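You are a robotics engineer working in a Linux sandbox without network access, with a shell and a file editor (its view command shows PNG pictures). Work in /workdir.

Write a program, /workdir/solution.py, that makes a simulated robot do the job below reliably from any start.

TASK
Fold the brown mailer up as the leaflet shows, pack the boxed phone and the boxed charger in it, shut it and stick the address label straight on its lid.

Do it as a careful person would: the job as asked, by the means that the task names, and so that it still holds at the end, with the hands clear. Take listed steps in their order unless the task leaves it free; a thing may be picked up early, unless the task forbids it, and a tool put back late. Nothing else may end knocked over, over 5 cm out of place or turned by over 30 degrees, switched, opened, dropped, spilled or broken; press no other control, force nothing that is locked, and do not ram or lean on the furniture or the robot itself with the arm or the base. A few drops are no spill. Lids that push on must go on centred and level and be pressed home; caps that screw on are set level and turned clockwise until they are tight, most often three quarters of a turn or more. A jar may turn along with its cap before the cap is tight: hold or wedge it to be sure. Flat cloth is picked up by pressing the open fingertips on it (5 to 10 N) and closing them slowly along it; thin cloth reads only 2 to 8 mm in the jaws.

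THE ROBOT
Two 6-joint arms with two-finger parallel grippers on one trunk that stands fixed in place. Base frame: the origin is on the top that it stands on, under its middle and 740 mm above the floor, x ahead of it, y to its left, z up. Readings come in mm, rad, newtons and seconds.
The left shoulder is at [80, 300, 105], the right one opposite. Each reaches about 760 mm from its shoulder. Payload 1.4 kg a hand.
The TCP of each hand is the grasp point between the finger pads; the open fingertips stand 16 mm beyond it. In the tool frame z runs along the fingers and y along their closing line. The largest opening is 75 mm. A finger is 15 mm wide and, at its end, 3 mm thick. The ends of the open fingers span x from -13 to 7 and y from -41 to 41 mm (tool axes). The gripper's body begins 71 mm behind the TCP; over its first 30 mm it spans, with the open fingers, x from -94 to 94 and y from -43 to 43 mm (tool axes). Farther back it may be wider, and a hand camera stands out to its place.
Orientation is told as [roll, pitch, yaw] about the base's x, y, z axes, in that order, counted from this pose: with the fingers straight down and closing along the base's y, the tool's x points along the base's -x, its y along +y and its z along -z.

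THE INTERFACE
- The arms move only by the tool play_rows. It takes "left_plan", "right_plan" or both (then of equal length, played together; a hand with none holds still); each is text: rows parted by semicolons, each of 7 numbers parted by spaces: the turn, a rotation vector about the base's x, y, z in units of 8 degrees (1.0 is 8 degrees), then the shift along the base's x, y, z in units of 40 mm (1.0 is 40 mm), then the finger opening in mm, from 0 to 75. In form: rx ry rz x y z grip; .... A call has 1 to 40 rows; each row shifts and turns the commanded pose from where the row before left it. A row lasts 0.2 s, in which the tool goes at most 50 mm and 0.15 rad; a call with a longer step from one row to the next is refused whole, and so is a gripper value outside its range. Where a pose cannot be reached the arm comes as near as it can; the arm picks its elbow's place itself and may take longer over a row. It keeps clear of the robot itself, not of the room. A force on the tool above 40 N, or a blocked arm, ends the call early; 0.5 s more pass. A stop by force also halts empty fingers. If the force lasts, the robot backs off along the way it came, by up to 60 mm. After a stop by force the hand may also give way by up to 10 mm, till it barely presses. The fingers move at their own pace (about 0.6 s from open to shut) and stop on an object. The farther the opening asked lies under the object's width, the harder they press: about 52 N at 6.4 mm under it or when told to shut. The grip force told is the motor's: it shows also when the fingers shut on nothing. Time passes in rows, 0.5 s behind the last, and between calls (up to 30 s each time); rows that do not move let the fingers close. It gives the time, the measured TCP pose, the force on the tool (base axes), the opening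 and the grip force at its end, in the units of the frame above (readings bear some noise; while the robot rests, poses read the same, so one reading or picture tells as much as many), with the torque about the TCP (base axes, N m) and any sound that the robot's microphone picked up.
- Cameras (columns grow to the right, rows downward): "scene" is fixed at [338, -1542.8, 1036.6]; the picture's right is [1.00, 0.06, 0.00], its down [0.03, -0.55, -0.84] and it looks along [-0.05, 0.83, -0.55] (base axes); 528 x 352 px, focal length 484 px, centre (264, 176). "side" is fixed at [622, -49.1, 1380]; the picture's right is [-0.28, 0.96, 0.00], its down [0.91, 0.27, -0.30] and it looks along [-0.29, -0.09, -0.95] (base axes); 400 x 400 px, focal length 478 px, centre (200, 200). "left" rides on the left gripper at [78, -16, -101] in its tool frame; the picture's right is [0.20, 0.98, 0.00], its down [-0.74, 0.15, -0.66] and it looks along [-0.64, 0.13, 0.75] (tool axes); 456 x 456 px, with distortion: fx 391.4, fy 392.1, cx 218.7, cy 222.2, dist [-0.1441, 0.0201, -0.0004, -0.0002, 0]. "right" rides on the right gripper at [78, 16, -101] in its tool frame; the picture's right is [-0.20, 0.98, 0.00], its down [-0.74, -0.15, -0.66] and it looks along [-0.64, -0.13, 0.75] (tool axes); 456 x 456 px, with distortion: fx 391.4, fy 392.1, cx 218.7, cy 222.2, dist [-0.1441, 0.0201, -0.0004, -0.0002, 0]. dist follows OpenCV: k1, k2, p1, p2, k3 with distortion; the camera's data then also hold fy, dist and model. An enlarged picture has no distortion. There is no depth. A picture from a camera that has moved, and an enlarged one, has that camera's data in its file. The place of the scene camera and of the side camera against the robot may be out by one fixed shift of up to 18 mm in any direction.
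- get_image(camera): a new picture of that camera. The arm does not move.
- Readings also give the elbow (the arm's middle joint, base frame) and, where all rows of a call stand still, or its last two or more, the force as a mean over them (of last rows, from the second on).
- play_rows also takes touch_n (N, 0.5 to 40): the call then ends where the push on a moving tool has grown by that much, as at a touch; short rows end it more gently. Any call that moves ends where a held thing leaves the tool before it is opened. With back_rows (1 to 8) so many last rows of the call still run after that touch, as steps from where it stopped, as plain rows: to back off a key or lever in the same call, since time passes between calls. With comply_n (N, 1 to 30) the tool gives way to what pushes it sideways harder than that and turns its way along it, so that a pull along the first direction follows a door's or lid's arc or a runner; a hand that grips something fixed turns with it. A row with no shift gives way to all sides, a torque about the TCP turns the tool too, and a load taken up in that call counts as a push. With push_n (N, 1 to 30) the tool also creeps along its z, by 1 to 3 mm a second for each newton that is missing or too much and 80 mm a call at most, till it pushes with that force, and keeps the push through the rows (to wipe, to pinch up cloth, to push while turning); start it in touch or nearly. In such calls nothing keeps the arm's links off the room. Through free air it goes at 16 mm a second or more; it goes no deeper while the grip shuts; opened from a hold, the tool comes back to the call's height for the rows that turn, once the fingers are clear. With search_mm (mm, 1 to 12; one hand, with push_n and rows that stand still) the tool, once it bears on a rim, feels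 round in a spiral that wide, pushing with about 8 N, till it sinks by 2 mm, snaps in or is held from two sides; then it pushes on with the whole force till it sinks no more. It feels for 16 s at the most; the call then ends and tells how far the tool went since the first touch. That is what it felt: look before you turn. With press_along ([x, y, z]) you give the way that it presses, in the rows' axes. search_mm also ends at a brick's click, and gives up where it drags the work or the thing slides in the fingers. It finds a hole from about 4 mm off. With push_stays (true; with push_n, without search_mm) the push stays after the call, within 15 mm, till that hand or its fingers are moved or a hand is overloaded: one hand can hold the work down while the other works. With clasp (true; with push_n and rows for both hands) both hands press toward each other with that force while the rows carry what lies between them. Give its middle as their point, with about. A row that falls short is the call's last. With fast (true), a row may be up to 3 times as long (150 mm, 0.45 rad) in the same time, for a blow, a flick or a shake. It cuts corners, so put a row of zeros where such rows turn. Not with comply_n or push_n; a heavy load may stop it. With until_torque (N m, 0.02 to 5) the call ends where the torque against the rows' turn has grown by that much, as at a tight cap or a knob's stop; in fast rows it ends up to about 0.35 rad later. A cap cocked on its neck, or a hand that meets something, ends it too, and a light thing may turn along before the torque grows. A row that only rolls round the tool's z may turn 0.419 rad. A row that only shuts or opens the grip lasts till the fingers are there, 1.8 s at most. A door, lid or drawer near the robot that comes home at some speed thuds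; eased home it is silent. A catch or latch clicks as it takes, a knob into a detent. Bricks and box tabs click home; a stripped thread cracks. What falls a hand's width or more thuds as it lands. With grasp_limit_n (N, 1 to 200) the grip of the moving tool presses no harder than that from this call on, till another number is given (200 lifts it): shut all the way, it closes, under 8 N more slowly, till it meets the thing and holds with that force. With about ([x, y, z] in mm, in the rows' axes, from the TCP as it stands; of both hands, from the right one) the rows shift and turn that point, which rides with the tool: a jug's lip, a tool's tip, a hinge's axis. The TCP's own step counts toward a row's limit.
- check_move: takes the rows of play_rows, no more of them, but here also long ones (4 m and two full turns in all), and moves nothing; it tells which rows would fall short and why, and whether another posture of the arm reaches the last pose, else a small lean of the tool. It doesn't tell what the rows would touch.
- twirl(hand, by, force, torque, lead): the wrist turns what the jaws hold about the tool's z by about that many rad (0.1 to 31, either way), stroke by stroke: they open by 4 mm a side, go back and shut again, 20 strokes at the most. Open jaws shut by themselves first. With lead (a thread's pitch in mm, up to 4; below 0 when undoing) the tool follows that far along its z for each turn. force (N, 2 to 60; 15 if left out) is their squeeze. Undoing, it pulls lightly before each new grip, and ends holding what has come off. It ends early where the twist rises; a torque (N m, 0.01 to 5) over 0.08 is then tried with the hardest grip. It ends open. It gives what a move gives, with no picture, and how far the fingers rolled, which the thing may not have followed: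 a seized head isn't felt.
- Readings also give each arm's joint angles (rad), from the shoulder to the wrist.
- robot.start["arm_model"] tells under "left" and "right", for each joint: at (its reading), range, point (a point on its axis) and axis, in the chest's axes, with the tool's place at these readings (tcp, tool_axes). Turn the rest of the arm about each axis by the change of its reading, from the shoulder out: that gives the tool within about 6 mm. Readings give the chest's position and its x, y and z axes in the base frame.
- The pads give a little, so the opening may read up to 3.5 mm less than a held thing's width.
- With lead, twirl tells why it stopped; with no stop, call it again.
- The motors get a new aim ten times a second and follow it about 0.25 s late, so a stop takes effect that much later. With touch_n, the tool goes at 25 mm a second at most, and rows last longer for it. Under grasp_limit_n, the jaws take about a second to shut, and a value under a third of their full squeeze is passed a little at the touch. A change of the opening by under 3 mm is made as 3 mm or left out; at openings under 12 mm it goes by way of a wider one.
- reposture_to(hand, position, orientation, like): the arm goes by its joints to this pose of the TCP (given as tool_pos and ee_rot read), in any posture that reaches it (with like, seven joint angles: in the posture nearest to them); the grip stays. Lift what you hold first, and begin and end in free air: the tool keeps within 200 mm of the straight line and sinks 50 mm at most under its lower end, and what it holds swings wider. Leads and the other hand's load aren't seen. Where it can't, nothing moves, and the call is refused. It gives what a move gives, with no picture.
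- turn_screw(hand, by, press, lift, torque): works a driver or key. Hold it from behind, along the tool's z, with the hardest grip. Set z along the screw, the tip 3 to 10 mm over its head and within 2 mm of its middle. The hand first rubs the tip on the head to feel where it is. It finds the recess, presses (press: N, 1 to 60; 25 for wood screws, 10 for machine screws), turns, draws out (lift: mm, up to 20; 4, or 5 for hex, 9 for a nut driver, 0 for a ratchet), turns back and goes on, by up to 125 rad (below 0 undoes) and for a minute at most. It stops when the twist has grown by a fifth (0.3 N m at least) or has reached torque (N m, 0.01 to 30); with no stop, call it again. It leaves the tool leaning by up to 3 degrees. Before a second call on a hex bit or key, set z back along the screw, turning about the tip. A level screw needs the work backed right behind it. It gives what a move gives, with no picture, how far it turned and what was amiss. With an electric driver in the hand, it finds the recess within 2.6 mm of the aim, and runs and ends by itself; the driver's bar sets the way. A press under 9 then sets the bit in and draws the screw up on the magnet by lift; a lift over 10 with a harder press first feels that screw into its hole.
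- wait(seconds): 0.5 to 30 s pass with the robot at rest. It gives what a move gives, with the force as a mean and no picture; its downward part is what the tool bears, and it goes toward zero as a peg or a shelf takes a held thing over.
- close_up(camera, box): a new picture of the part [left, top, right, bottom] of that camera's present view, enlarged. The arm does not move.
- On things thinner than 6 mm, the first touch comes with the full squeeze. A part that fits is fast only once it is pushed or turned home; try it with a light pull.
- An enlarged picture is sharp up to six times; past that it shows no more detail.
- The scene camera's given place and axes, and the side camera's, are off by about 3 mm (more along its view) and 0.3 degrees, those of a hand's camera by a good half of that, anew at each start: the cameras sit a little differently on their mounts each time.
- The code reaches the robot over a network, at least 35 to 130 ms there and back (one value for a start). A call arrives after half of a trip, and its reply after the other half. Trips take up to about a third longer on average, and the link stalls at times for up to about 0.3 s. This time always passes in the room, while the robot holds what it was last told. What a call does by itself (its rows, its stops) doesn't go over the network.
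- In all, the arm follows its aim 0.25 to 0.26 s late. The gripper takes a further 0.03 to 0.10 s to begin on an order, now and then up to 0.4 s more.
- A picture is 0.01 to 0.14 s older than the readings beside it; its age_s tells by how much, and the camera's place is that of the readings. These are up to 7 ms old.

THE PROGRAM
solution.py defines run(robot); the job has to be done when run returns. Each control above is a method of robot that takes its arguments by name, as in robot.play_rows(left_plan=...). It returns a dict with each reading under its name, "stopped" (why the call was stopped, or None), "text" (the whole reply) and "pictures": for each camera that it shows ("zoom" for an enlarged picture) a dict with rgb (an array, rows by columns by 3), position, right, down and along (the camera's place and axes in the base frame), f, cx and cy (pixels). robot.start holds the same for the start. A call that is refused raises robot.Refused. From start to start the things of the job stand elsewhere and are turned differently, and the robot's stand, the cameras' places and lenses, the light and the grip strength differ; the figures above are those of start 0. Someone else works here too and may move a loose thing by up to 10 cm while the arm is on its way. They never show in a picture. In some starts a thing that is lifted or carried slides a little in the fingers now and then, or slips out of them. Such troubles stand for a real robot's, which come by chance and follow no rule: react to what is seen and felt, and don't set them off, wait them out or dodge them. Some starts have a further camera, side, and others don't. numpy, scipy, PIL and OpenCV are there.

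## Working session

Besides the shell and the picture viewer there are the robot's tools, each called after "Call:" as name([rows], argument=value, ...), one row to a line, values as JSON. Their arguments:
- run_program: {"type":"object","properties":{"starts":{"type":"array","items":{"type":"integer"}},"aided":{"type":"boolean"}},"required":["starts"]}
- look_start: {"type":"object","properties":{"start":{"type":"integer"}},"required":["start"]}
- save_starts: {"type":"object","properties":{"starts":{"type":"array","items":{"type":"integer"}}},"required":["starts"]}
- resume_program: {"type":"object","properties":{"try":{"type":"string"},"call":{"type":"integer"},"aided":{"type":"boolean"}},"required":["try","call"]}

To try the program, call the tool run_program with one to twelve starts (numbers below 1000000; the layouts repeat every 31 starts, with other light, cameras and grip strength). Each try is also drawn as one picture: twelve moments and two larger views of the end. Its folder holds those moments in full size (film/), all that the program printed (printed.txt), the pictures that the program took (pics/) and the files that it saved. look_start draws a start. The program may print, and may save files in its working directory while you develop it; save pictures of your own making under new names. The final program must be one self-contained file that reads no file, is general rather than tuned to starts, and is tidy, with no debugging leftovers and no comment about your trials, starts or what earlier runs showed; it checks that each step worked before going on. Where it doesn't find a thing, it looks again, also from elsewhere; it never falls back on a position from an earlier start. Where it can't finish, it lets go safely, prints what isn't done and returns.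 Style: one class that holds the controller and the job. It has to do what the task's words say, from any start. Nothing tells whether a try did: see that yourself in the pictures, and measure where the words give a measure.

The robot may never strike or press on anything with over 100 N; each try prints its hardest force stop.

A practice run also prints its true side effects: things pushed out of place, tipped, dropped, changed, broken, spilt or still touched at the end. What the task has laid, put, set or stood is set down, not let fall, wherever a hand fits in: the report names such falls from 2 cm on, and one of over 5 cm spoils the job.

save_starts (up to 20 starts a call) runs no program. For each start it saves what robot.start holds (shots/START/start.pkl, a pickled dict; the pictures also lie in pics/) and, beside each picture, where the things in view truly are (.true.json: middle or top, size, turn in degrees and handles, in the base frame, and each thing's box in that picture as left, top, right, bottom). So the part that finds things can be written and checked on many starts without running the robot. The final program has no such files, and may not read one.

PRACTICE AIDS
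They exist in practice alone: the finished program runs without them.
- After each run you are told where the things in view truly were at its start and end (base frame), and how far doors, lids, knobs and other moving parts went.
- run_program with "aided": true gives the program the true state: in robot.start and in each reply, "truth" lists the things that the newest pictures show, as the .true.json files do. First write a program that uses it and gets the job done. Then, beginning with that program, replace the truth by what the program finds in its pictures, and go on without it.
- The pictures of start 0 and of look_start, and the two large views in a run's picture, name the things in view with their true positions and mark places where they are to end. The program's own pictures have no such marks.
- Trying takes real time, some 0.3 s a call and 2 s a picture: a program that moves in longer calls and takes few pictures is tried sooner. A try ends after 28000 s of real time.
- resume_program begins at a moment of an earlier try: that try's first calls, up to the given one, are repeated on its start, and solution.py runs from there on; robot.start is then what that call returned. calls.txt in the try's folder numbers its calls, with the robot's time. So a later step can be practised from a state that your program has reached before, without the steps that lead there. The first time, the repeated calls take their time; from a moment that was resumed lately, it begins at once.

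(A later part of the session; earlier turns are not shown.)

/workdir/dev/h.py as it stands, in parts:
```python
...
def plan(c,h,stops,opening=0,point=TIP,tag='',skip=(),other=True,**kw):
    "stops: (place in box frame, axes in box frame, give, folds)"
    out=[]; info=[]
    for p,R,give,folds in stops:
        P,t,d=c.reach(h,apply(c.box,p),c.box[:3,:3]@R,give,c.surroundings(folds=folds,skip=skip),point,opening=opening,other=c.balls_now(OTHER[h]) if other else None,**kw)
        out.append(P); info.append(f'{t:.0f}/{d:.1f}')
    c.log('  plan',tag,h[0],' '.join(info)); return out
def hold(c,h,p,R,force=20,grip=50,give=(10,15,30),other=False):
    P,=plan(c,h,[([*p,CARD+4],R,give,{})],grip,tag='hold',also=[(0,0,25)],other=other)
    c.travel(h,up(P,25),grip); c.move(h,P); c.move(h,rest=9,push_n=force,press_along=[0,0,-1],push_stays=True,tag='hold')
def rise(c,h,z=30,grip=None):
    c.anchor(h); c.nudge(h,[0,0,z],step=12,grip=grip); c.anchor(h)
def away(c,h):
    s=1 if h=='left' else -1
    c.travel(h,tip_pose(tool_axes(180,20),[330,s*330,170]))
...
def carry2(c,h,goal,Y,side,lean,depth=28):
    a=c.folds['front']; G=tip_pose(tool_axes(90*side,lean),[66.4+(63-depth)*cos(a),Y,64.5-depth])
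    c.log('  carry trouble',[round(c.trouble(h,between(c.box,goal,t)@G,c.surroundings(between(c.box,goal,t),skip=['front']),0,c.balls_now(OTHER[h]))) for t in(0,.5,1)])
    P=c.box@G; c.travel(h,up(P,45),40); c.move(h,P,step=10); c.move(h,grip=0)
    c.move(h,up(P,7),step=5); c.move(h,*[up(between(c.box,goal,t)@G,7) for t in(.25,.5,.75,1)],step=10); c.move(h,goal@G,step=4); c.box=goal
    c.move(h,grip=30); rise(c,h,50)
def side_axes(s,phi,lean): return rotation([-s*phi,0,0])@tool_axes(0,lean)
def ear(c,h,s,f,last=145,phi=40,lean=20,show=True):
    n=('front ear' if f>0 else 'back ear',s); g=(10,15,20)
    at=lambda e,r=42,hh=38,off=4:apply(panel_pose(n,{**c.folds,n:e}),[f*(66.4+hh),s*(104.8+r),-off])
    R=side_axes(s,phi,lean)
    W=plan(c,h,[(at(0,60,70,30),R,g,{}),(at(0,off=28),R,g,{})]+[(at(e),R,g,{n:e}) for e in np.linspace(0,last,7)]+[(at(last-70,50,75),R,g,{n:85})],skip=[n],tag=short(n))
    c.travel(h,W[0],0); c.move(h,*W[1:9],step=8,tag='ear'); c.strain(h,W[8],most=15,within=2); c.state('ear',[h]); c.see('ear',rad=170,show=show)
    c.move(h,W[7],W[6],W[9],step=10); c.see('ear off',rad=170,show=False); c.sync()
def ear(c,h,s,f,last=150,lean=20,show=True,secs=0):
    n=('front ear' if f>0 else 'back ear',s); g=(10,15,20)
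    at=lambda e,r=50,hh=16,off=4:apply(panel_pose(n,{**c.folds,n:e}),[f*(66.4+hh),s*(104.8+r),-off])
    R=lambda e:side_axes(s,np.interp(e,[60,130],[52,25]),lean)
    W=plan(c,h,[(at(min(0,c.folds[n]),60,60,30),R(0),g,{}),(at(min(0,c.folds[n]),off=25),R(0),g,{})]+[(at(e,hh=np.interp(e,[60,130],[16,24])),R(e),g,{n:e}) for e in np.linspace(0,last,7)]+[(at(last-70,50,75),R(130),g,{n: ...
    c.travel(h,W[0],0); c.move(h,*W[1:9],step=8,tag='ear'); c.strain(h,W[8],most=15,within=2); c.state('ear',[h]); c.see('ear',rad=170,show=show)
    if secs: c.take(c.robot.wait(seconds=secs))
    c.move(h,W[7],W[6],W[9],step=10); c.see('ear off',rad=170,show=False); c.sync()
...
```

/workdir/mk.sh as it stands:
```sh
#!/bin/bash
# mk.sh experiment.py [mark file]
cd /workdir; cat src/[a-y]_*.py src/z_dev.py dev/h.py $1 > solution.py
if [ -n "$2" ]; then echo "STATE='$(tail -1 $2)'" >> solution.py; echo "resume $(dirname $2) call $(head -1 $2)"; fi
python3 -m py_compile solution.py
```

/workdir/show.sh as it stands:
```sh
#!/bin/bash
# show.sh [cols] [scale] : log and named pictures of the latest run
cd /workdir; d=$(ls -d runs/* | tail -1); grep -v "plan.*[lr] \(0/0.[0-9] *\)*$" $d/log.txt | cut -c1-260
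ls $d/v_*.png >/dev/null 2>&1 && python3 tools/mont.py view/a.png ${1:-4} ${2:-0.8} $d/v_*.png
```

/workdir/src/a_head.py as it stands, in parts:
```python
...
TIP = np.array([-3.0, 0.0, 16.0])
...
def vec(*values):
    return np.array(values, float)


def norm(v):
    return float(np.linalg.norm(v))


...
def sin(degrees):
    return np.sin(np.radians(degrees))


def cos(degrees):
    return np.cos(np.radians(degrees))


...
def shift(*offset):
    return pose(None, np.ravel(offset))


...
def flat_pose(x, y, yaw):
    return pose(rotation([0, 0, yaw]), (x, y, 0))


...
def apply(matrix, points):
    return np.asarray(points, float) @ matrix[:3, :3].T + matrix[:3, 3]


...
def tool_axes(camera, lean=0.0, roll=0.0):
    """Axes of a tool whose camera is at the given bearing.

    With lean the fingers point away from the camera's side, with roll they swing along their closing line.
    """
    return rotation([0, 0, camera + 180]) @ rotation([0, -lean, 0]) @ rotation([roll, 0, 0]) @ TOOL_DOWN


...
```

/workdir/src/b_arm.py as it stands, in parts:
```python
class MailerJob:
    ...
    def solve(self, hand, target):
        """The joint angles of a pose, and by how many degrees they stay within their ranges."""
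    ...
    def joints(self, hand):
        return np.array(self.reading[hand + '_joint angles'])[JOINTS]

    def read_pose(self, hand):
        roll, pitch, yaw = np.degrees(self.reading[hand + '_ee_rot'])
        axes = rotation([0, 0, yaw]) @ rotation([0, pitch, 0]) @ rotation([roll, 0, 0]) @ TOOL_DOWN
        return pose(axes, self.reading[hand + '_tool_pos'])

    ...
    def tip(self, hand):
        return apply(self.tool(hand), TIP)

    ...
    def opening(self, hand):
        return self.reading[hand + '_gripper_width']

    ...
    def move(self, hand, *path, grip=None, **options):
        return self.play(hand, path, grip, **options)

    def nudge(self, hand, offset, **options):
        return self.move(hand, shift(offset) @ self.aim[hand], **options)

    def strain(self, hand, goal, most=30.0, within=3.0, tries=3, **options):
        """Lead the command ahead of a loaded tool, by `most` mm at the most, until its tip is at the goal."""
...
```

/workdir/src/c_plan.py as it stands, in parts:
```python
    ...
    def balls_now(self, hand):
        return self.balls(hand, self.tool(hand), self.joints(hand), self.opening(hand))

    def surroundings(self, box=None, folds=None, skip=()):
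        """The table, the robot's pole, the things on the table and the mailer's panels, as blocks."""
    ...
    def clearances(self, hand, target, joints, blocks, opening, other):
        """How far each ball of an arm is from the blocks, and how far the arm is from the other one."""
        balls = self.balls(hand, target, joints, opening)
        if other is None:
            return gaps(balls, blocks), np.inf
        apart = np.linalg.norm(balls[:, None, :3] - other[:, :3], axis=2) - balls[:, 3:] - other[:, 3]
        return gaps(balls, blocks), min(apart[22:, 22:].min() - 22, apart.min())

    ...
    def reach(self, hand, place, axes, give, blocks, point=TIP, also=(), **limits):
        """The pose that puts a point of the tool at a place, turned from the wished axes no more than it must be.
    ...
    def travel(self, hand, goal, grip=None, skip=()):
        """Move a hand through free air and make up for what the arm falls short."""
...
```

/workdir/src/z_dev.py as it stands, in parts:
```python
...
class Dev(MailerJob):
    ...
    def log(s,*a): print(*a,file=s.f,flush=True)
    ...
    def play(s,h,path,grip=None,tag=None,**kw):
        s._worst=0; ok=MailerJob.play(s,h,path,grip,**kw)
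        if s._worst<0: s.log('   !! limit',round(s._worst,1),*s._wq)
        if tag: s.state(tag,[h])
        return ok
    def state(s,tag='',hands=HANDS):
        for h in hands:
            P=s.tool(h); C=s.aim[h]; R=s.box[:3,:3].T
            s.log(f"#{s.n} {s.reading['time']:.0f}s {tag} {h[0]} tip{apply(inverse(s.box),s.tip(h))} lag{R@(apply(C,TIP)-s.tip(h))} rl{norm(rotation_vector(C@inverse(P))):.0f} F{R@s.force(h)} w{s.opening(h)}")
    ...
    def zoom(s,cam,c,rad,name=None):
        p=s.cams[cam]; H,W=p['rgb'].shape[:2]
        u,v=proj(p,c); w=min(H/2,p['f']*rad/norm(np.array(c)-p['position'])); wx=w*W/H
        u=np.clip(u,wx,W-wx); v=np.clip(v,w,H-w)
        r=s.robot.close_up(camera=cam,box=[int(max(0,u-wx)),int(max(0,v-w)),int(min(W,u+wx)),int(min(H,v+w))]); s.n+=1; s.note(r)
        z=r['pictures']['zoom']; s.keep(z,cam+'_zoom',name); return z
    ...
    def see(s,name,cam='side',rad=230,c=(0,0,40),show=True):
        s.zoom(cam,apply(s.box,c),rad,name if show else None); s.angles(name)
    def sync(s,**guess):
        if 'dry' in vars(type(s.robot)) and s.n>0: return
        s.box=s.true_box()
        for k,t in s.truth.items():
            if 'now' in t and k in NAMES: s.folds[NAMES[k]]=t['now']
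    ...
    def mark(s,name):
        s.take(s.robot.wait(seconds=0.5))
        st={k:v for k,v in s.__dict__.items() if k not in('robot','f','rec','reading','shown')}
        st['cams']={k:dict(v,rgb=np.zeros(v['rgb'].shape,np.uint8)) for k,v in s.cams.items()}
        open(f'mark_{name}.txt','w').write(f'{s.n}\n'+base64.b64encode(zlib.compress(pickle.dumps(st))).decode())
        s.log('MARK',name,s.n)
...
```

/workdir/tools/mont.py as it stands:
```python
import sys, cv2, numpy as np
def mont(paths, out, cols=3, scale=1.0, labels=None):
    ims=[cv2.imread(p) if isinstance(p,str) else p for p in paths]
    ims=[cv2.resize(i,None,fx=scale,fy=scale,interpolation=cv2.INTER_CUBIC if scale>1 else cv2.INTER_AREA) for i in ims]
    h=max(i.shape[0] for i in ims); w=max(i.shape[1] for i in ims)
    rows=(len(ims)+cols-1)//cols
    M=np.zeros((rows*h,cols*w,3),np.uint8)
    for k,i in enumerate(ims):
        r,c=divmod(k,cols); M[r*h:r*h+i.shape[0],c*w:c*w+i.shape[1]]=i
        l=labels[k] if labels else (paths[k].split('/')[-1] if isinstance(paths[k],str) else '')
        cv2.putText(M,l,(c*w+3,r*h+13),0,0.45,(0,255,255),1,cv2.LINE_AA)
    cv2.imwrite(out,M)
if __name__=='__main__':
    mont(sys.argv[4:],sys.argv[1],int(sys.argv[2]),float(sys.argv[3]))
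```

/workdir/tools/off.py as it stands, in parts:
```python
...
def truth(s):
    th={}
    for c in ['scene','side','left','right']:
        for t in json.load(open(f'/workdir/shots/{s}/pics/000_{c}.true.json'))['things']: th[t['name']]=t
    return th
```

Call:
resume_program(try="runs/036_start13", call=154, aided=true)

```text
start 13: the program ran to its end; ended at 312 s after 20 calls; force stops 1, the hardest at 40 N; side effects: post box is still touched; picture: runs/037_start13/film.png
truly, at the start (base frame, mm): brown mailer middle [262.0, 17.0, 2.0], turned 92.0 degrees; boxed phone middle [286.0, -343.0, 9.0], turned -174.0 degrees; brown mailer inside top [258.0, 16.0, 3.0], turned 92.0 degrees; boxed charger middle [173.0, -410.0, 10.0], turned 87.0 degrees; address label middle [367.0, 341.0, 75.0], turned 83.0 degrees; label feeder middle [330.0, 346.0, 38.0], turned 83.0 degrees; brown mailer right front ear middle [354.0, 155.0, 2.0], turned to -0.0 degrees (shut 90.0, open 0.0); brown mailer right inner wall middle [254.0, 226.0, 2.0], turned to 0.0 degrees (shut 90.0, open 0.0); brown mailer left inner wall middle [270.0, -193.0, 2.0], turned to 0.0 degrees (shut 90.0, open 0.0); brown mailer right wall top middle [255.0, 191.0, 2.0], turned to 0.0 degrees (shut 90.0, open 0.0); brown mailer left front ear middle [364.0, -115.0, 2.0], turned to -0.0 degrees (shut 90.0, open 0.0); brown mailer left wall top middle [268.0, -158.0, 2.0], turned to 0.0 degrees (shut 90.0, open 0.0); brown mailer right outer wall middle [257.0, 156.0, 2.0], turned to 0.0 degrees (shut 90.0, open 0.0); brown mailer left outer wall middle [267.0, -123.0, 2.0], turned to 0.0 degrees (shut 90.0, open 0.0); brown mailer front wall middle [360.0, 20.0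, 2.0], turned to 0.0 degrees (shut 90.0, open 0.0); brown mailer right back ear middle [160.0, 148.0, 2.0], turned to 0.0 degrees (shut 90.0, open 0.0)
truly, at the end (base frame, mm): brown mailer middle [336.0, -76.0, 2.0], turned -117.0 degrees; boxed phone middle [286.0, -345.0, 9.0], turned -174.0 degrees; brown mailer inside top [340.0, -77.0, 3.0], turned -117.0 degrees; boxed charger middle [173.0, -410.0, 10.0], turned 87.0 degrees; address label middle [367.0, 341.0, 75.0], turned 83.0 degrees; brown mailer left wall top middle [383.0, 19.0, 66.0], turned to 69.4 degrees (shut 90.0, open 0.0); brown mailer left inner wall middle [381.0, 15.0, 36.0], turned to 109.0 degrees (shut 90.0, open 0.0); brown mailer front wall middle [275.0, -45.0, 33.0], turned to 86.1 degrees (shut 90.0, open 0.0); brown mailer left front ear middle [348.0, 36.0, 34.0], turned to 89.6 degrees (shut 90.0, open 0.0); brown mailer left outer wall middle [384.0, 21.0, 33.0], turned to 89.8 degrees (shut 90.0, open 0.0); brown mailer right outer wall middle [273.0, -201.0, 2.0], turned to 0.8 degrees (shut 90.0, open 0.0); brown mailer left back ear middle [418.0, 1.0, 34.0], turned to 89.6 degrees (shut 90.0, open 0.0); brown mailer right front ear middle [202.0, -154.0, 31.0], turned to -32.1 degrees (shut 90.0, open 0.0); brown mailer back wall middle [397.0, -106.0, 33.0], turned to 86.1 degrees (shut 90.0, open 0.0); brown mailer left lid wing middle [476.0, -11.0, 126.0], turned to 0.1 degrees (shut 90.0, open 0.0); brown mailer right wall top middle [258.0, -232.0, 2.0], turned to 0.1 degrees (shut 90.0, open 0.0)
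truly, parts that move: brown mailer right front ear turns from 90 (shut) to 0 (open) degrees: -0 at the start, -59.3 to -0 on the way, -32.1 at the end; brown mailer right inner wall turns from 90 (shut) to 0 (open) degrees: 0 at the start, 0 to 0.1 on the way, 0.1 at the end; brown mailer left inner wall turns from 90 (shut) to 0 (open) degrees: 0 at the start, 0 to 109.6 on the way, 109 at the end; brown mailer right wall top turns from 90 (shut) to 0 (open) degrees: 0 at the start, 0 to 0.1 on the way, 0.1 at the end; brown mailer left front ear turns from 90 (shut) to 0 (open) degrees: -0 at the start, -59.3 to 152.8 on the way, 89.6 at the end; brown mailer left wall top turns from 90 (shut) to 0 (open) degrees: 0 at the start, -0.2 to 98 on the way, 69.4 at the end; brown mailer right outer wall turns from 90 (shut) to 0 (open) degrees: 0 at the start, 0 to 1.3 on the way, 0.8 at the end; brown mailer left outer wall turns from 90 (shut) to 0 (open) degrees: 0 at the start, -0.1 to 91.1 on the way, 89.8 at the end
```

```bash
cd /workdir && ./show.sh 6 1 | sed 's/ lid=.*//'; sed -n '90,102p' runs/036_start13/calls.txt | cut -c1-200
```

```text
#155 296s z24 w28 l tip[ 16.6 -97.4  23.5] lag[-1.6 -1.6  0.5] rl1 F[-3.7  0.9  1.3] w27.1
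  T#156 z24 [337. -78.   2.] 152 0 back=86 front=86 be-=90 fe-=90 i-=60 o-=89 r-=98
#157 297s z12 w28 l tip[ 13.2 -98.2  15.3] lag[ 1.8 -0.8 -3.3] rl1 F[ 2.8 -0.5  3.4] w27.1
  T#158 z12 [337. -78.   2.] 152 0 back=86 front=86 be-=90 fe-=90 i-=63 o-=89 r-=98
   >> stopped in row 5 (left hand): the held thing left the tool; the commanded pose is now the measured one
#160 301s z20 w18 l tip[  13.3 -102.1   18.7] lag[1.7 0.1 1.3] rl0 F[-1.6 -0.5 -4.5] w16.4
  T#161 z20 [337. -78.   2.] 152 0 back=86 front=86 be-=90 fe-=90 i-=97 o-=89 r-=74
   >> stopped in row 5 (left hand): the held thing left the tool; the commanded pose is now the measured one
#163 304s z28 w10 l tip[  16.7 -106.1   24.1] lag[-1.7  1.1  3.9] rl1 F[-3.9  0.8 -6.9] w9.4
  T#164 z28 [336. -76.   3.] 153 1 back=86 front=86 be-=90 fe-=90 i-=109 o-=90 r-=71
#165 305s z30 w6 l tip[  17.1 -105.8   24.7] lag[-2.1  0.8  5.3] rl1 F[-4.3  1.5 -2.3] w8.6
  T#166 z30 [336. -76.   3.] 153 1 back=86 front=86 be-=90 fe-=90 i-=110 o-=90 r-=70
#167 307s z22 w6 l tip[  18.1 -106.3   21. ] lag[-3.1  1.3  1. ] rl1 F[-4.   0.1  0. ] w8.6
  T#168 z22 [336. -76.   2.] 153 0 back=86 front=86 be-=90 fe-=90 i-=109 o-=90 r-=71
#169 308s z22 w16 l tip[  17.6 -106.3   21.2] lag[-2.6  1.3  0.8] rl1 F[-0.9  0.  -2.1] w15.6
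  T#170 z22 [336. -76.   2.] 153 0 back=86 front=86 be-=90 fe-=90 i-=109 o-=90 r-=70
  T#173 off [336. -76.   2.] 153 0 back=86 front=86 be-=90 fe-=90 i-=109 o-=90 r-=69
MARK side1 174
90 169.6 s play_rows
91 172.1 s play_rows
92 177.1 s play_rows
93 177.9 s play_rows
94 180.2 s play_rows
95 181.3 s play_rows
96 182.5 s play_rows
97 183.7 s play_rows
98 185.0 s play_rows
99 186.4 s play_rows
100 187.7 s play_rows
101 188.9 s play_rows
102 189.8 s play_rows
```

```bash
cd /workdir && cat > dev/x8.py <<'E'
def exp(c):
    h='left'; s=-1; c.sync()
    sk=[(n,s) for n in('outer','rim','inner','front ear','back ear')]
    W=plan(c,h,[([15,s*105,z],side_axes(s,0,25),(0,12,0),{}) for z in(85,66,60,54,48)],skip=sk)
    c.move(h,W[0],grip=0,rest=3)
    for P in W[1:]:
        c.move(h,P,step=3,tag='press'); c.see('press',rad=150,show=False); c.log([k for k in c.reading if not k.startswith(('left','right'))])
    rise(c,h,70); c.see('off',rad=130); c.sync(); c.mark('side1')
E
./mk.sh dev/x8.py runs/037_start13/mark_side1.txt
```

```text
resume runs/037_start13 call 174
```

Call:
resume_program(try="runs/037_start13", call=174, aided=true)

```text
start 13: the program ran to its end; ended at 322 s after 12 calls; force stops 0; side effects: post box is still touched; picture: runs/038_start13/film.png
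truly, at the start (base frame, mm): brown mailer middle [262.0, 17.0, 2.0], turned 92.0 degrees; boxed phone middle [286.0, -343.0, 9.0], turned -174.0 degrees; brown mailer inside top [258.0, 16.0, 3.0], turned 92.0 degrees; boxed charger middle [173.0, -410.0, 10.0], turned 87.0 degrees; address label middle [367.0, 341.0, 75.0], turned 83.0 degrees; label feeder middle [330.0, 346.0, 38.0], turned 83.0 degrees; brown mailer right front ear middle [354.0, 155.0, 2.0], turned to -0.0 degrees (shut 90.0, open 0.0); brown mailer right inner wall middle [254.0, 226.0, 2.0], turned to 0.0 degrees (shut 90.0, open 0.0); brown mailer left inner wall middle [270.0, -193.0, 2.0], turned to 0.0 degrees (shut 90.0, open 0.0); brown mailer right wall top middle [255.0, 191.0, 2.0], turned to 0.0 degrees (shut 90.0, open 0.0); brown mailer left front ear middle [364.0, -115.0, 2.0], turned to -0.0 degrees (shut 90.0, open 0.0); brown mailer left wall top middle [268.0, -158.0, 2.0], turned to 0.0 degrees (shut 90.0, open 0.0); brown mailer right outer wall middle [257.0, 156.0, 2.0], turned to 0.0 degrees (shut 90.0, open 0.0); brown mailer left outer wall middle [267.0, -123.0, 2.0], turned to 0.0 degrees (shut 90.0, open 0.0); brown mailer front wall middle [360.0, 20.0, 2.0], turned to 0.0 degrees (shut 90.0, open 0.0); brown mailer right back ear middle [160.0, 148.0, 2.0], turned to 0.0 degrees (shut 90.0, open 0.0)
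truly, at the end (base frame, mm): brown mailer middle [336.0, -75.0, 2.0], turned -117.0 degrees; boxed phone middle [286.0, -345.0, 9.0], turned -174.0 degrees; brown mailer inside top [340.0, -77.0, 3.0], turned -117.0 degrees; boxed charger middle [173.0, -410.0, 10.0], turned 87.0 degrees; address label middle [367.0, 341.0, 75.0], turned 83.0 degrees; brown mailer left wall top middle [383.0, 19.0, 66.0], turned to 69.5 degrees (shut 90.0, open 0.0); brown mailer front wall middle [275.0, -45.0, 33.0], turned to 86.1 degrees (shut 90.0, open 0.0); brown mailer right outer wall middle [273.0, -201.0, 2.0], turned to 0.8 degrees (shut 90.0, open 0.0); brown mailer right front ear middle [202.0, -154.0, 31.0], turned to -32.0 degrees (shut 90.0, open 0.0); brown mailer left inner wall middle [381.0, 15.0, 36.0], turned to 108.8 degrees (shut 90.0, open 0.0); brown mailer back wall middle [397.0, -106.0, 33.0], turned to 86.1 degrees (shut 90.0, open 0.0); brown mailer left outer wall middle [385.0, 21.0, 33.0], turned to 89.8 degrees (shut 90.0, open 0.0); brown mailer left front ear middle [348.0, 36.0, 34.0], turned to 89.6 degrees (shut 90.0, open 0.0); brown mailer left lid wing middle [476.0, -11.0, 126.0], turned to 0.1 degrees (shut 90.0, open 0.0); brown mailer left back ear middle [418.0, 1.0, 34.0], turned to 89.6 degrees (shut 90.0, open 0.0); brown mailer right wall top middle [258.0, -232.0, 2.0], turned to 0.1 degrees (shut 90.0, open 0.0)
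truly, parts that move: brown mailer right front ear turns from 90 (shut) to 0 (open) degrees: -0 at the start, -32.1 to -0 on the way, -32 at the end; brown mailer right inner wall turns from 90 (shut) to 0 (open) degrees: 0 at the start, 0 to 0 on the way, 0 at the end; brown mailer left inner wall turns from 90 (shut) to 0 (open) degrees: 0 at the start, 0 to 109.6 on the way, 108.8 at the end; brown mailer right wall top turns from 90 (shut) to 0 (open) degrees: 0 at the start, 0 to 0.1 on the way, 0.1 at the end; brown mailer left front ear turns from 90 (shut) to 0 (open) degrees: -0 at the start, -0 to 89.6 on the way, 89.6 at the end; brown mailer left wall top turns from 90 (shut) to 0 (open) degrees: 0 at the start, 0 to 97.7 on the way, 69.5 at the end; brown mailer right outer wall turns from 90 (shut) to 0 (open) degrees: 0 at the start, 0 to 1.3 on the way, 0.8 at the end; brown mailer left outer wall turns from 90 (shut) to 0 (open) degrees: 0 at the start, 0 to 90 on the way, 89.8 at the end
```

```bash
cd /workdir && ./show.sh 6 1 | sed 's/ lid=.*//'; ls runs/036_start13 runs/036_start13/film
```

```text
  plan  l 6/3.5 1/0.6 0/0.6 0/1.3 0/1.9
#176 316s press l tip[  16.8 -104.9   68.7] lag[-1.8 -0.1 -2.7] rl1 F[-3.4  0.6  4.5] w0.0
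  T#177 press [336. -76.   2.] 153 0 back=86 front=86 be-=90 fe-=90 i-=109 o-=90 r-=70
['stopped', 'text', 'time', 'chest position', 'chest axes', 'stops so far', 'truth', 'pictures']
#178 317s press l tip[  17.  -105.1   67.4] lag[-2.   0.1 -7.4] rl0 F[-2.6  0.4 11.3] w0.0
  T#179 press [336. -76.   2.] 153 0 back=86 front=86 be-=90 fe-=90 i-=109 o-=90 r-=70
['stopped', 'text', 'time', 'chest position', 'chest axes', 'stops so far', 'truth', 'pictures']
#180 318s press l tip[  16.5 -106.6   65.2] lag[ -1.5   1.6 -11.2] rl1 F[ 3.6 -0.9 15.2] w0.0
  T#181 press [336. -76.   2.] 153 0 back=86 front=86 be-=90 fe-=90 i-=109 o-=90 r-=70
['stopped', 'text', 'time', 'chest position', 'chest axes', 'stops so far', 'truth', 'pictures']
#182 319s press l tip[  16.6 -107.    63.3] lag[ -1.6   2.  -15.3] rl1 F[ 2.6 -0.8 23.6] w0.0
  T#183 press [336. -76.   2.] 153 0 back=86 front=86 be-=90 fe-=90 i-=109 o-=90 r-=70
['stopped', 'text', 'time', 'chest position', 'chest axes', 'stops so far', 'truth', 'pictures']
  T#185 off [336. -75.   2.] 153 0 back=86 front=86 be-=90 fe-=90 i-=109 o-=90 r-=70
MARK side1 186
runs/036_start13:
calls.txt
film
film.png
log.txt
mark_S3.txt
mark_ears.txt
mark_rolled.txt
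mark_walls.txt
pics
printed.txt
rec.pkl
solution.py
v_01_lid.png
v_02_raised.png
v_03_roll37.png
v_04_roll31.png
v_05_squeeze.png
v_06_off.png

runs/036_start13/film:
00_107s.png
01_126s.png
02_136s.png
03_153s.png
04_162s.png
05_181s.png
06_200s.png
07_224s.png
08_237s.png
09_264s.png
10_278s.png
11_299s.png
```

```bash
cd /workdir && cat > dev/x8.py <<'E'
def exp(c):
    h='left'; s=-1; c.sync()
    sk=[(n,s) for n in('outer','rim','inner','front ear','back ear')]
    def at(Y,z,w): return c.reach(h,apply(c.box,[15,s*Y,z]),c.box[:3,:3]@side_axes(s,0,25),(0,12,0),c.surroundings(skip=sk),opening=w,margin=0)[0]
    def fine(tag): c.zoom('side',apply(c.box,(0,s*100,20)),90); c.log(tag,c.opening(h),[c.truth['left '+k]['now'] for k in('outer wall','wall top','inner wall')])
    c.move(h,at(105,85,30),grip=30); c.move(h,at(105,34,30),step=8)
    for g in(4,10):
        c.move(h,grip=0,rest=6,grasp_limit_n=g); fine('squeeze')
        for k in range(3): c.nudge(h,[0,0,-6],step=2,tag='down'); fine('down')
        c.move(h,grip=20); fine('open'); c.move(h,at(105,34,30),step=8)
    c.move(h,grip=30,grasp_limit_n=200); rise(c,h,70); c.nudge(h,c.box[:3,:3]@vec(0,-100,0)); c.see('off',rad=80,c=(0,s*100,20)); c.sync(); c.mark('side1')
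E
./mk.sh dev/x8.py runs/038_start13/mark_side1.txt
```

```text
resume runs/038_start13 call 186
```

Call:
resume_program(try="runs/038_start13", call=186, aided=true)

```text
start 13: the program ran to its end; ended at 349 s after 29 calls; force stops 0; side effects: post box is still touched; picture: runs/039_start13/film.png
truly, at the start (base frame, mm): brown mailer middle [262.0, 17.0, 2.0], turned 92.0 degrees; boxed phone middle [286.0, -343.0, 9.0], turned -174.0 degrees; brown mailer inside top [258.0, 16.0, 3.0], turned 92.0 degrees; boxed charger middle [173.0, -410.0, 10.0], turned 87.0 degrees; address label middle [367.0, 341.0, 75.0], turned 83.0 degrees; label feeder middle [330.0, 346.0, 38.0], turned 83.0 degrees; brown mailer right front ear middle [354.0, 155.0, 2.0], turned to -0.0 degrees (shut 90.0, open 0.0); brown mailer right inner wall middle [254.0, 226.0, 2.0], turned to 0.0 degrees (shut 90.0, open 0.0); brown mailer left inner wall middle [270.0, -193.0, 2.0], turned to 0.0 degrees (shut 90.0, open 0.0); brown mailer right wall top middle [255.0, 191.0, 2.0], turned to 0.0 degrees (shut 90.0, open 0.0); brown mailer left front ear middle [364.0, -115.0, 2.0], turned to -0.0 degrees (shut 90.0, open 0.0); brown mailer left wall top middle [268.0, -158.0, 2.0], turned to 0.0 degrees (shut 90.0, open 0.0); brown mailer right outer wall middle [257.0, 156.0, 2.0], turned to 0.0 degrees (shut 90.0, open 0.0); brown mailer left outer wall middle [267.0, -123.0, 2.0], turned to 0.0 degrees (shut 90.0, open 0.0); brown mailer front wall middle [360.0, 20.0, 2.0], turned to 0.0 degrees (shut 90.0, open 0.0); brown mailer right back ear middle [160.0, 148.0, 2.0], turned to 0.0 degrees (shut 90.0, open 0.0)
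truly, at the end (base frame, mm): brown mailer middle [336.0, -75.0, 2.0], turned -117.0 degrees; boxed phone middle [286.0, -345.0, 9.0], turned -174.0 degrees; brown mailer inside top [340.0, -77.0, 3.0], turned -117.0 degrees; boxed charger middle [173.0, -410.0, 10.0], turned 87.0 degrees; address label middle [367.0, 341.0, 75.0], turned 83.0 degrees; brown mailer front wall middle [276.0, -45.0, 33.0], turned to 88.2 degrees (shut 90.0, open 0.0); brown mailer right outer wall middle [274.0, -201.0, 2.0], turned to 0.8 degrees (shut 90.0, open 0.0); brown mailer right front ear middle [204.0, -155.0, 31.0], turned to -32.0 degrees (shut 90.0, open 0.0); brown mailer back wall middle [397.0, -106.0, 33.0], turned to 88.0 degrees (shut 90.0, open 0.0); brown mailer left wall top middle [383.0, 19.0, 65.0], turned to 81.6 degrees (shut 90.0, open 0.0); brown mailer right wall top middle [258.0, -232.0, 2.0], turned to 0.1 degrees (shut 90.0, open 0.0); brown mailer right back ear middle [356.0, -229.0, 31.0], turned to -38.6 degrees (shut 90.0, open 0.0); brown mailer left outer wall middle [385.0, 22.0, 33.0], turned to 89.6 degrees (shut 90.0, open 0.0); brown mailer left front ear middle [350.0, 35.0, 33.0], turned to 89.6 degrees (shut 90.0, open 0.0); brown mailer left inner wall middle [382.0, 15.0, 34.0], turned to 97.7 degrees (shut 90.0, open 0.0); brown mailer left lid wing middle [472.0, -9.0, 127.0], turned to 0.1 degrees (shut 90.0, open 0.0)
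truly, parts that move: brown mailer right front ear turns from 90 (shut) to 0 (open) degrees: -0 at the start, -32.1 to -0 on the way, -32 at the end; brown mailer right inner wall turns from 90 (shut) to 0 (open) degrees: 0 at the start, 0 to 0 on the way, 0 at the end; brown mailer left inner wall turns from 90 (shut) to 0 (open) degrees: 0 at the start, 0 to 110.3 on the way, 97.7 at the end; brown mailer right wall top turns from 90 (shut) to 0 (open) degrees: 0 at the start, 0 to 0.1 on the way, 0.1 at the end; brown mailer left front ear turns from 90 (shut) to 0 (open) degrees: -0 at the start, -0 to 89.7 on the way, 89.6 at the end; brown mailer left wall top turns from 90 (shut) to 0 (open) degrees: 0 at the start, 0 to 81.8 on the way, 81.6 at the end; brown mailer right outer wall turns from 90 (shut) to 0 (open) degrees: 0 at the start, 0 to 0.8 on the way, 0.8 at the end; brown mailer left outer wall turns from 90 (shut) to 0 (open) degrees: 0 at the start, 0 to 90.1 on the way, 89.6 at the end
```

```bash
cd /workdir && cp runs/036_start13/film/05_181s.png runs/039_start13/v_09_film.png; ./show.sh 6 1.3 | sed 's/ lid=.*//'
```

```text
squeeze 9.2 [90.0, 69.8, 110.3]
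   >> heard: click, click
#191 330s down l tip[  16.6 -106.4   30.5] lag[-1.6  1.4 -2.5] rl0 F[ 0.9 -0.3  8.2] w9.5
down 9.5 [90.0, 80.2, 100.1]
#193 331s down l tip[  14.9 -106.4   26.2] lag[ 0.1  1.4 -4.2] rl0 F[ 3.7 -1.   7.7] w9.5
down 9.5 [90.0, 80.6, 99.8]
#195 332s down l tip[  13.4 -107.1   20.5] lag[ 1.6  2.1 -4.5] rl1 F[ 1.9 -0.   9.1] w9.4
down 9.4 [90.0, 81.7, 98.7]
open 20.4 [89.6, 81.4, 97.8]
squeeze 9.0 [90.1, 81.8, 98.6]
#202 338s down l tip[  16.2 -106.3   30. ] lag[-1.2  1.3 -2. ] rl0 F[-2.3  1.3  6.6] w9.0
down 9.0 [90.0, 81.8, 98.6]
#204 340s down l tip[  16.6 -106.3   28.7] lag[-1.6  1.3 -6.7] rl0 F[ 3.  -1.3 15.2] w9.0
down 9.0 [90.0, 81.8, 98.6]
#206 341s down l tip[  16.3 -106.8   27.1] lag[ -1.3   1.8 -11.1] rl0 F[ 6.4 -1.1 24.6] w9.0
down 9.0 [90.0, 81.8, 98.6]
open 20.0 [89.6, 81.6, 97.7]
  T#214 off [336. -75.   2.] 153 0 back=88 front=88 be-=90? fe-=90 i-=98 o-=90 r-=82
MARK side1 215
```

View /workdir/view/a.png

```text
read_image /workdir/view/a.png failed: ret.returncode=1, ret.stderr=b'convert: the picture is 4992x520 pixels; each side may be at most 4096\n'
```

```bash
cd /workdir && ./show.sh 2 1.1 >/dev/null
```

```text
(no output)
```

View /workdir/view/a.png

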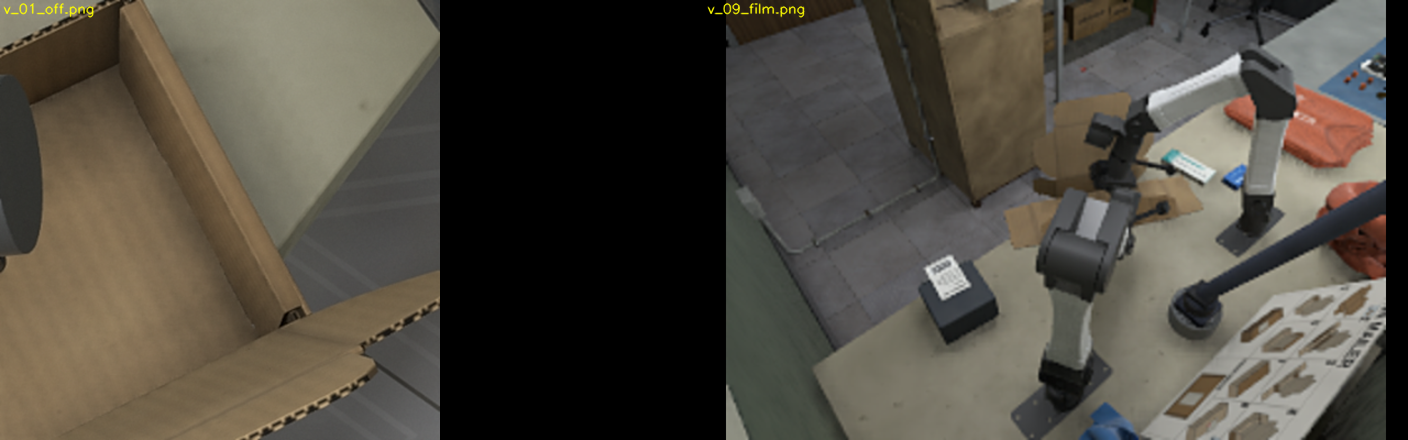

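```bash
cd /workdir && cat > dev/x8.py <<'E'
def exp(c):
    hold(c,'right',(-20,35),tool_axes(90,15,0),20,0)
    h='left'; f=1; Y=-10; R=tool_axes(90,0,-52); n='front'; g=(10,12,12); a0=c.folds[n]
    arc=lambda a,r,off=0:vec(f*(66.4+r*cos(a)+off*sin(a)),Y,1.5+r*sin(a)-off*cos(a))
    W=plan(c,h,[(arc(a0,50,35)+[0,0,10],R,g,{})]+[(arc(a,50,-2),R,g,{}) for a in np.linspace(a0,135,6)],skip=[n,'lid','flap',('wing',1),('wing',-1),(n+' ear',1),(n+' ear',-1)],tag='over')
    c.travel(h,W[0],0); c.state('travelled'); c.see('a',rad=300); c.see('a','scene',rad=300)
    for P in W[1:4]:
        c.move(h,P,step=10); c.state('w'); c.log(np.degrees(c.joints('left')),np.degrees(c.solve(h,P)[0]),c.clearances(h,P,c.solve(h,P)[0],c.surroundings(),0,c.balls_now('right'))[1])
    c.see('b',rad=300);c.see('b','scene',rad=300)
E
./mk.sh dev/x8.py runs/036_start13/mark_S3.txt
```

```text
resume runs/036_start13 call 88
```

Call:
resume_program(try="runs/036_start13", call=88, aided=true)

```text
start 13: the program ran to its end; ended at 182 s after 13 calls; force stops 0; side effects: post box is still touched; post box front is still touched; picture: runs/040_start13/film.png
truly, at the start (base frame, mm): brown mailer middle [262.0, 17.0, 2.0], turned 92.0 degrees; boxed phone middle [286.0, -343.0, 9.0], turned -174.0 degrees; brown mailer inside top [258.0, 16.0, 3.0], turned 92.0 degrees; boxed charger middle [173.0, -410.0, 10.0], turned 87.0 degrees; address label middle [367.0, 341.0, 75.0], turned 83.0 degrees; label feeder middle [330.0, 346.0, 38.0], turned 83.0 degrees; brown mailer right front ear middle [354.0, 155.0, 2.0], turned to -0.0 degrees (shut 90.0, open 0.0); brown mailer right inner wall middle [254.0, 226.0, 2.0], turned to 0.0 degrees (shut 90.0,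 open 0.0); brown mailer left inner wall middle [270.0, -193.0, 2.0], turned to 0.0 degrees (shut 90.0, open 0.0); brown mailer right wall top middle [255.0, 191.0, 2.0], turned to 0.0 degrees (shut 90.0, open 0.0); brown mailer left front ear middle [364.0, -115.0, 2.0], turned to -0.0 degrees (shut 90.0, open 0.0); brown mailer left wall top middle [268.0, -158.0, 2.0], turned to 0.0 degrees (shut 90.0, open 0.0); brown mailer right outer wall middle [257.0, 156.0, 2.0], turned to 0.0 degrees (shut 90.0, open 0.0); brown mailer left outer wall middle [267.0, -123.0, 2.0], turned to 0.0 degrees (shut 90.0, open 0.0); brown mailer front wall middle [360.0, 20.0, 2.0], turned to 0.0 degrees (shut 90.0, open 0.0); brown mailer right back ear middle [160.0, 148.0, 2.0], turned to 0.0 degrees (shut 90.0, open 0.0)
truly, at the end (base frame, mm): brown mailer middle [323.0, -68.0, 2.0], turned -116.0 degrees; boxed phone middle [286.0, -343.0, 9.0], turned -174.0 degrees; brown mailer inside top [326.0, -69.0, 3.0], turned -116.0 degrees; boxed charger middle [173.0, -410.0, 10.0], turned 87.0 degrees; address label middle [367.0, 341.0, 75.0], turned 83.0 degrees; brown mailer front wall middle [271.0, -43.0, 31.0], turned to 107.0 degrees (shut 90.0, open 0.0); brown mailer back wall middle [384.0, -97.0, 33.0], turned to 86.5 degrees (shut 90.0, open 0.0); brown mailer right outer wall middle [262.0, -194.0, 2.0], turned to 0.1 degrees (shut 90.0, open 0.0); brown mailer right back ear middle [346.0, -221.0, 31.0], turned to -39.1 degrees (shut 90.0, open 0.0); brown mailer right front ear middle [212.0, -164.0, 31.0], turned to -1.1 degrees (shut 90.0, open 0.0); brown mailer left front ear middle [329.0, 79.0, 31.0], turned to -1.0 degrees (shut 90.0, open 0.0); brown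 mailer right wall top middle [247.0, -225.0, 2.0], turned to -0.0 degrees (shut 90.0, open 0.0); brown mailer lid middle [406.0, -108.0, 125.0], turned to -16.7 degrees (shut 90.0, open 0.0); brown mailer right lid wing middle [354.0, -217.0, 127.0], turned to 0.1 degrees (shut 90.0, open 0.0); brown mailer left outer wall middle [383.0, 59.0, 2.0], turned to 0.0 degrees (shut 90.0, open 0.0); brown mailer right inner wall middle [232.0, -256.0, 2.0], turned to -0.0 degrees (shut 90.0, open 0.0)
truly, parts that move: brown mailer right front ear turns from 90 (shut) to 0 (open) degrees: -0 at the start, -1.1 to -0 on the way, -1.1 at the end; brown mailer right inner wall turns from 90 (shut) to 0 (open) degrees: 0 at the start, 0 to 0 on the way, -0 at the end; brown mailer left inner wall turns from 90 (shut) to 0 (open) degrees: 0 at the start, 0 to 0 on the way, 0 at the end; brown mailer right wall top turns from 90 (shut) to 0 (open) degrees: 0 at the start, 0 to 0 on the way, -0 at the end; brown mailer left front ear turns from 90 (shut) to 0 (open) degrees: -0 at the start, -1 to -0 on the way, -1 at the end; brown mailer left wall top turns from 90 (shut) to 0 (open) degrees: 0 at the start, 0 to 0 on the way, -0 at the end; brown mailer right outer wall turns from 90 (shut) to 0 (open) degrees: 0 at the start, 0 to 0.4 on the way, 0.1 at the end; brown mailer left outer wall turns from 90 (shut) to 0 (open) degrees: 0 at the start, -0.1 to 0 on the way, 0 at the end
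```

```bash
cd /workdir && ./show.sh 4 0.8 | sed 's/ lid=.*//'
```

```text
#92 173s hold r tip[-20.1  35.9   3.1] lag[ 0.1 -0.9  3.9] rl0 F[ 1.6  1.  18.7] w0.0
#94 179s travelled l tip[109.7 -10.4  53. ] lag[0.6 0.4 0.9] rl0 F[ 2.8 -1.3  0.7] w0.0
#94 179s travelled r tip[-20.   35.8   3.1] lag[ 0.  -0.8  3.9] rl0 F[ 2.   0.9 20.5] w0.0
  T#95 a [323. -68.   2.] 154 0 back=86 front=79 be-=-38
  T#96 a [323. -68.   2.] 154 0 back=86 front=79 be-=-38
#97 180s w l tip[ 72.5 -10.3  49.4] lag[1.5 0.3 1.6] rl0 F[ 1.3 -0.1  0.3] w0.0
#97 180s w r tip[-20.   35.8   3.1] lag[ 0.  -0.8  3.9] rl0 F[ 1.4  1.2 21.5] w0.0
[ 67.2  -6.  146.2  -4.7 119.5 113.6] [ 68.2  -6.6 146.   -2.9 122.  113.2] 72.9330603343416
#98 181s w l tip[ 65.1 -11.9  48.7] lag[-0.9  1.9  2.8] rl1 F[0.1 2.4 0.2] w0.0
#98 181s w r tip[-20.   35.8   3.1] lag[ 0.  -0.8  3.9] rl0 F[ 1.8  1.  22.1] w0.0
[ 65.4  -5.1 146.1  -6.4 117.5 114.1] [ 65.9  -5.5 146.1  -5.8 119.  113.9] 64.41944614285336
#99 182s w l tip[ 54.7 -10.9  49.7] lag[-0.1  0.9  0.4] rl1 F[2.3 0.5 2.6] w0.0
#99 182s w r tip[-20.   35.8   3.1] lag[ 0.  -0.8  3.9] rl0 F[ 1.7  1.1 22.1] w0.0
[ 63.9  -3.4 148.1 -14.2 116.1 114.5] [ 64.4  -3.6 148.4 -13.9 117.7 114.1] 56.64219171906801
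  T#100 b [323. -68.   2.] 154 0 back=86 front=107 be-=-38?
  T#101 b [323. -68.   2.] 154 0 back=86 front=107 be-=-38?
```

View /workdir/view/a.png

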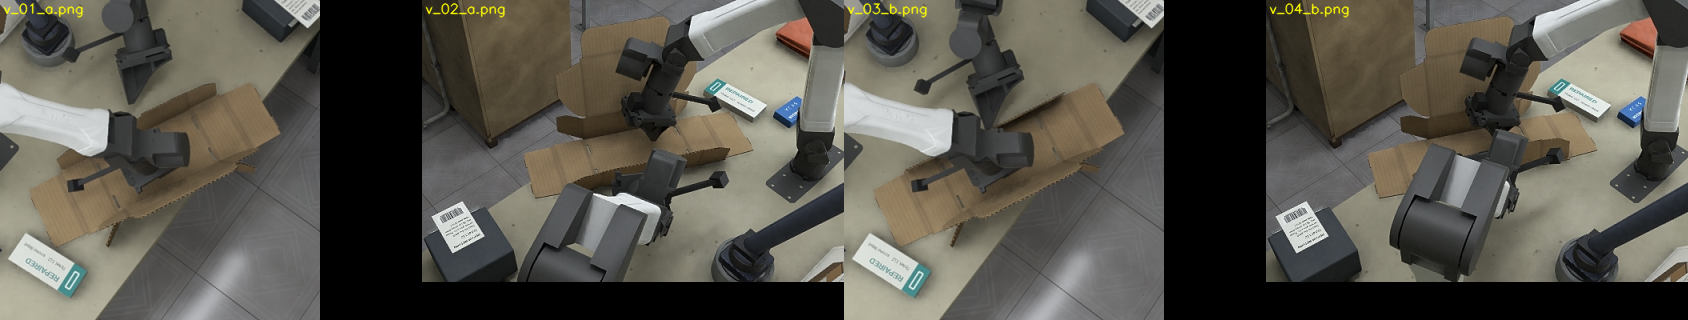

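```bash
cd /workdir && python3 - <<'E'
s=open('src/z_dev.py').read()
s=s.replace("""        if tag: s.state(tag,[h])
""","""        if tag: s.state(tag,[h])
        if ok and 'push_n' not in kw: s.rec.append(dict(cam=None,hand=h,q=s.joints(h),sent=s.sent[h],read=s.read_pose(h),F=np.array(s.reading[h+'_wrist_force']),M=np.array(s.reading[h+'_moment'])))
""")
open('src/z_dev.py','w').write(s)
E
cat >> dev/h.py <<'E'

def keep_on(c,h,*path,**k):
    for _ in range(3):
        if c.move(h,*path,**k): return True
        if 'left the tool' not in c.reading['text']: return False
        path=path[-1:]
def side(c,h,s,X=-15,X2=15,lean=25,u=112):
    g=(0,12,0); sk=[(n,s) for n in('outer','rim','inner','front ear','back ear')]
    R=lambda phi:side_axes(s,phi,lean)
    arc=lambda a,r=103:[X+(X2-X)*min(1,a/50),s*(108.2+r*cos(a)-14*sin(a)*(a<60)),1.5+r*sin(a)]
    W=plan(c,h,[([X,s*265,25],R(54),g,{}),([X,s*260,-12],R(54),g,{}),([X,s*212,-12],R(54),g,{})]+[(arc(a),R(54),g,{}) for a in(10,30,50,70,88)],skip=sk,tag='side')
    c.travel(h,W[0],0); c.move(h,*W[1:],step=8,tag='raised'); c.see('raised',rad=170,show=False)
    for U,L in(((84,94),(124,54)),((72,78),(u+3,44)),((69,62),(u,40)),((71,44),(u,33)),((78,27),(u,22)),((84,15),(u,14))):
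        d=np.subtract(L,U); w=norm(d); phi=np.degrees(np.arctan2(-d[1],d[0]))
        P,t,_=c.reach(h,apply(c.box,[X2,s*L[0],L[1]]),c.box[:3,:3]@R(phi),g,c.surroundings(skip=sk),(-3,-s*w/2,16),opening=w,margin=0)
        keep_on(c,h,shift(0.7*(apply(c.aim[h],TIP)-c.tip(h)))@P,grip=[w],step=5)
        c.strain(h,P,most=15,within=3,tries=1); c.state('roll',[h]); c.see(f'roll{U[1]}',rad=150,show=False)
    at=lambda z:c.reach(h,apply(c.box,[X2,s*105.5,z]),c.box[:3,:3]@R(0),g,c.surroundings(skip=sk),opening=9,margin=0)[0]
    keep_on(c,h,at(16),grip=0,rest=4,step=4,grasp_limit_n=12,tag='squeeze'); c.see('squeeze',rad=150,show=False)
    keep_on(c,h,at(28),step=3,rest=3,tag='up'); c.see('up',rad=150,show=False)
    keep_on(c,h,at(28),rest=2,grasp_limit_n=4); keep_on(c,h,at(14),step=2,tag='down'); c.see('down',rad=150,show=False)
    c.move(h,grip=30,grasp_limit_n=200); rise(c,h,75); c.see('off',rad=170); c.sync()
E
cat > dev/x8.py <<'E'
def exp(c):
    rise(c,'right',80); away(c,'right'); c.sync()
    carry2(c,'left',flat_pose(325,-10,205),-50,-1,28); c.see('S4',show=False); c.sync()
    hold(c,'left',(15,-40),tool_axes(-90,15),22,0); c.see('held',show=False); c.sync()
    ear(c,'right',1,1); ear(c,'right',1,-1); c.mark('ears2')
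    side(c,'right',1); rise(c,'left',80); c.mark('side2')
E
./mk.sh dev/x8.py runs/039_start13/mark_side1.txt; python3 tools/dry.py 13 | grep -v "[lr] \(0/0.[0-9] *\)*$"
```

```text
resume runs/039_start13 call 215
  carry trouble [0, 0, 0]
```

Call:
resume_program(try="runs/039_start13", call=215, aided=true)

```text
start 13: the program ran to its end; ended at 467 s after 64 calls; force stops 0; side effects: post box right inner is still touched; picture: runs/041_start13/film.png
truly, at the start (base frame, mm): brown mailer middle [262.0, 17.0, 2.0], turned 92.0 degrees; boxed phone middle [286.0, -343.0, 9.0], turned -174.0 degrees; brown mailer inside top [258.0, 16.0, 3.0], turned 92.0 degrees; boxed charger middle [173.0, -410.0, 10.0], turned 87.0 degrees; address label middle [367.0, 341.0, 75.0], turned 83.0 degrees; label feeder middle [330.0, 346.0, 38.0], turned 83.0 degrees; brown mailer right front ear middle [354.0, 155.0, 2.0], turned to -0.0 degrees (shut 90.0, open 0.0); brown mailer right inner wall middle [254.0, 226.0, 2.0], turned to 0.0 degrees (shut 90.0, open 0.0); brown mailer left inner wall middle [270.0, -193.0, 2.0], turned to 0.0 degrees (shut 90.0, open 0.0); brown mailer right wall top middle [255.0, 191.0, 2.0], turned to 0.0 degrees (shut 90.0, open 0.0); brown mailer left front ear middle [364.0, -115.0, 2.0], turned to -0.0 degrees (shut 90.0, open 0.0); brown mailer left wall top middle [268.0, -158.0, 2.0], turned to 0.0 degrees (shut 90.0, open 0.0); brown mailer right outer wall middle [257.0, 156.0, 2.0], turned to 0.0 degrees (shut 90.0, open 0.0); brown mailer left outer wall middle [267.0, -123.0, 2.0], turned to 0.0 degrees (shut 90.0, open 0.0); brown mailer front wall middle [360.0, 20.0, 2.0], turned to 0.0 degrees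 (shut 90.0, open 0.0); brown mailer right back ear middle [160.0, 148.0, 2.0], turned to 0.0 degrees (shut 90.0, open 0.0)
truly, at the end (base frame, mm): brown mailer middle [320.0, -13.0, 2.0], turned -66.0 degrees; boxed phone middle [286.0, -345.0, 9.0], turned -174.0 degrees; brown mailer inside top [324.0, -12.0, 3.0], turned -66.0 degrees; boxed charger middle [173.0, -410.0, 10.0], turned 87.0 degrees; address label middle [367.0, 341.0, 75.0], turned 83.0 degrees; brown mailer right inner wall middle [366.0, -116.0, 73.0], turned to 38.3 degrees (shut 90.0, open 0.0); brown mailer right wall top middle [378.0, -143.0, 57.0], turned to 60.1 degrees (shut 90.0, open 0.0); brown mailer left wall top middle [277.0, 83.0, 65.0], turned to 81.6 degrees (shut 90.0, open 0.0); brown mailer right front ear middle [330.0, -124.0, 32.0], turned to 89.3 degrees (shut 90.0, open 0.0); brown mailer left inner wall middle [279.0, 79.0, 34.0], turned to 97.6 degrees (shut 90.0, open 0.0); brown mailer right outer wall middle [372.0, -128.0, 28.0], turned to 56.2 degrees (shut 90.0, open 0.0); brown mailer left front ear middle [244.0, 68.0, 32.0], turned to 89.6 degrees (shut 90.0, open 0.0); brown mailer left outer wall middle [276.0, 86.0, 33.0], turned to 89.6 degrees (shut 90.0, open 0.0); brown mailer front wall middle [259.0, -40.0, 33.0], turned to 89.6 degrees (shut 90.0, open 0.0); brown mailer right back ear middle [398.0, -94.0, 33.0], turned to 88.4 degrees (shut 90.0, open 0.0); brown mailer left back ear middle [312.0, 98.0, 33.0], turned to 89.6 degrees (shut 90.0, open 0.0)
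truly, parts that move: brown mailer right front ear turns from 90 (shut) to 0 (open) degrees: -0 at the start, -32 to 163.5 on the way, 89.3 at the end; brown mailer right inner wall turns from 90 (shut) to 0 (open) degrees: 0 at the start, 0 to 66.9 on the way, 38.3 at the end; brown mailer left inner wall turns from 90 (shut) to 0 (open) degrees: 0 at the start, 0 to 110.3 on the way, 97.6 at the end; brown mailer right wall top turns from 90 (shut) to 0 (open) degrees: 0 at the start, 0 to 99.3 on the way, 60.1 at the end; brown mailer left front ear turns from 90 (shut) to 0 (open) degrees: -0 at the start, -0 to 89.7 on the way, 89.6 at the end; brown mailer left wall top turns from 90 (shut) to 0 (open) degrees: 0 at the start, 0 to 81.8 on the way, 81.6 at the end; brown mailer right outer wall turns from 90 (shut) to 0 (open) degrees: 0 at the start, 0 to 90.4 on the way, 56.2 at the end; brown mailer left outer wall turns from 90 (shut) to 0 (open) degrees: 0 at the start, 0 to 90.1 on the way, 89.6 at the end
```

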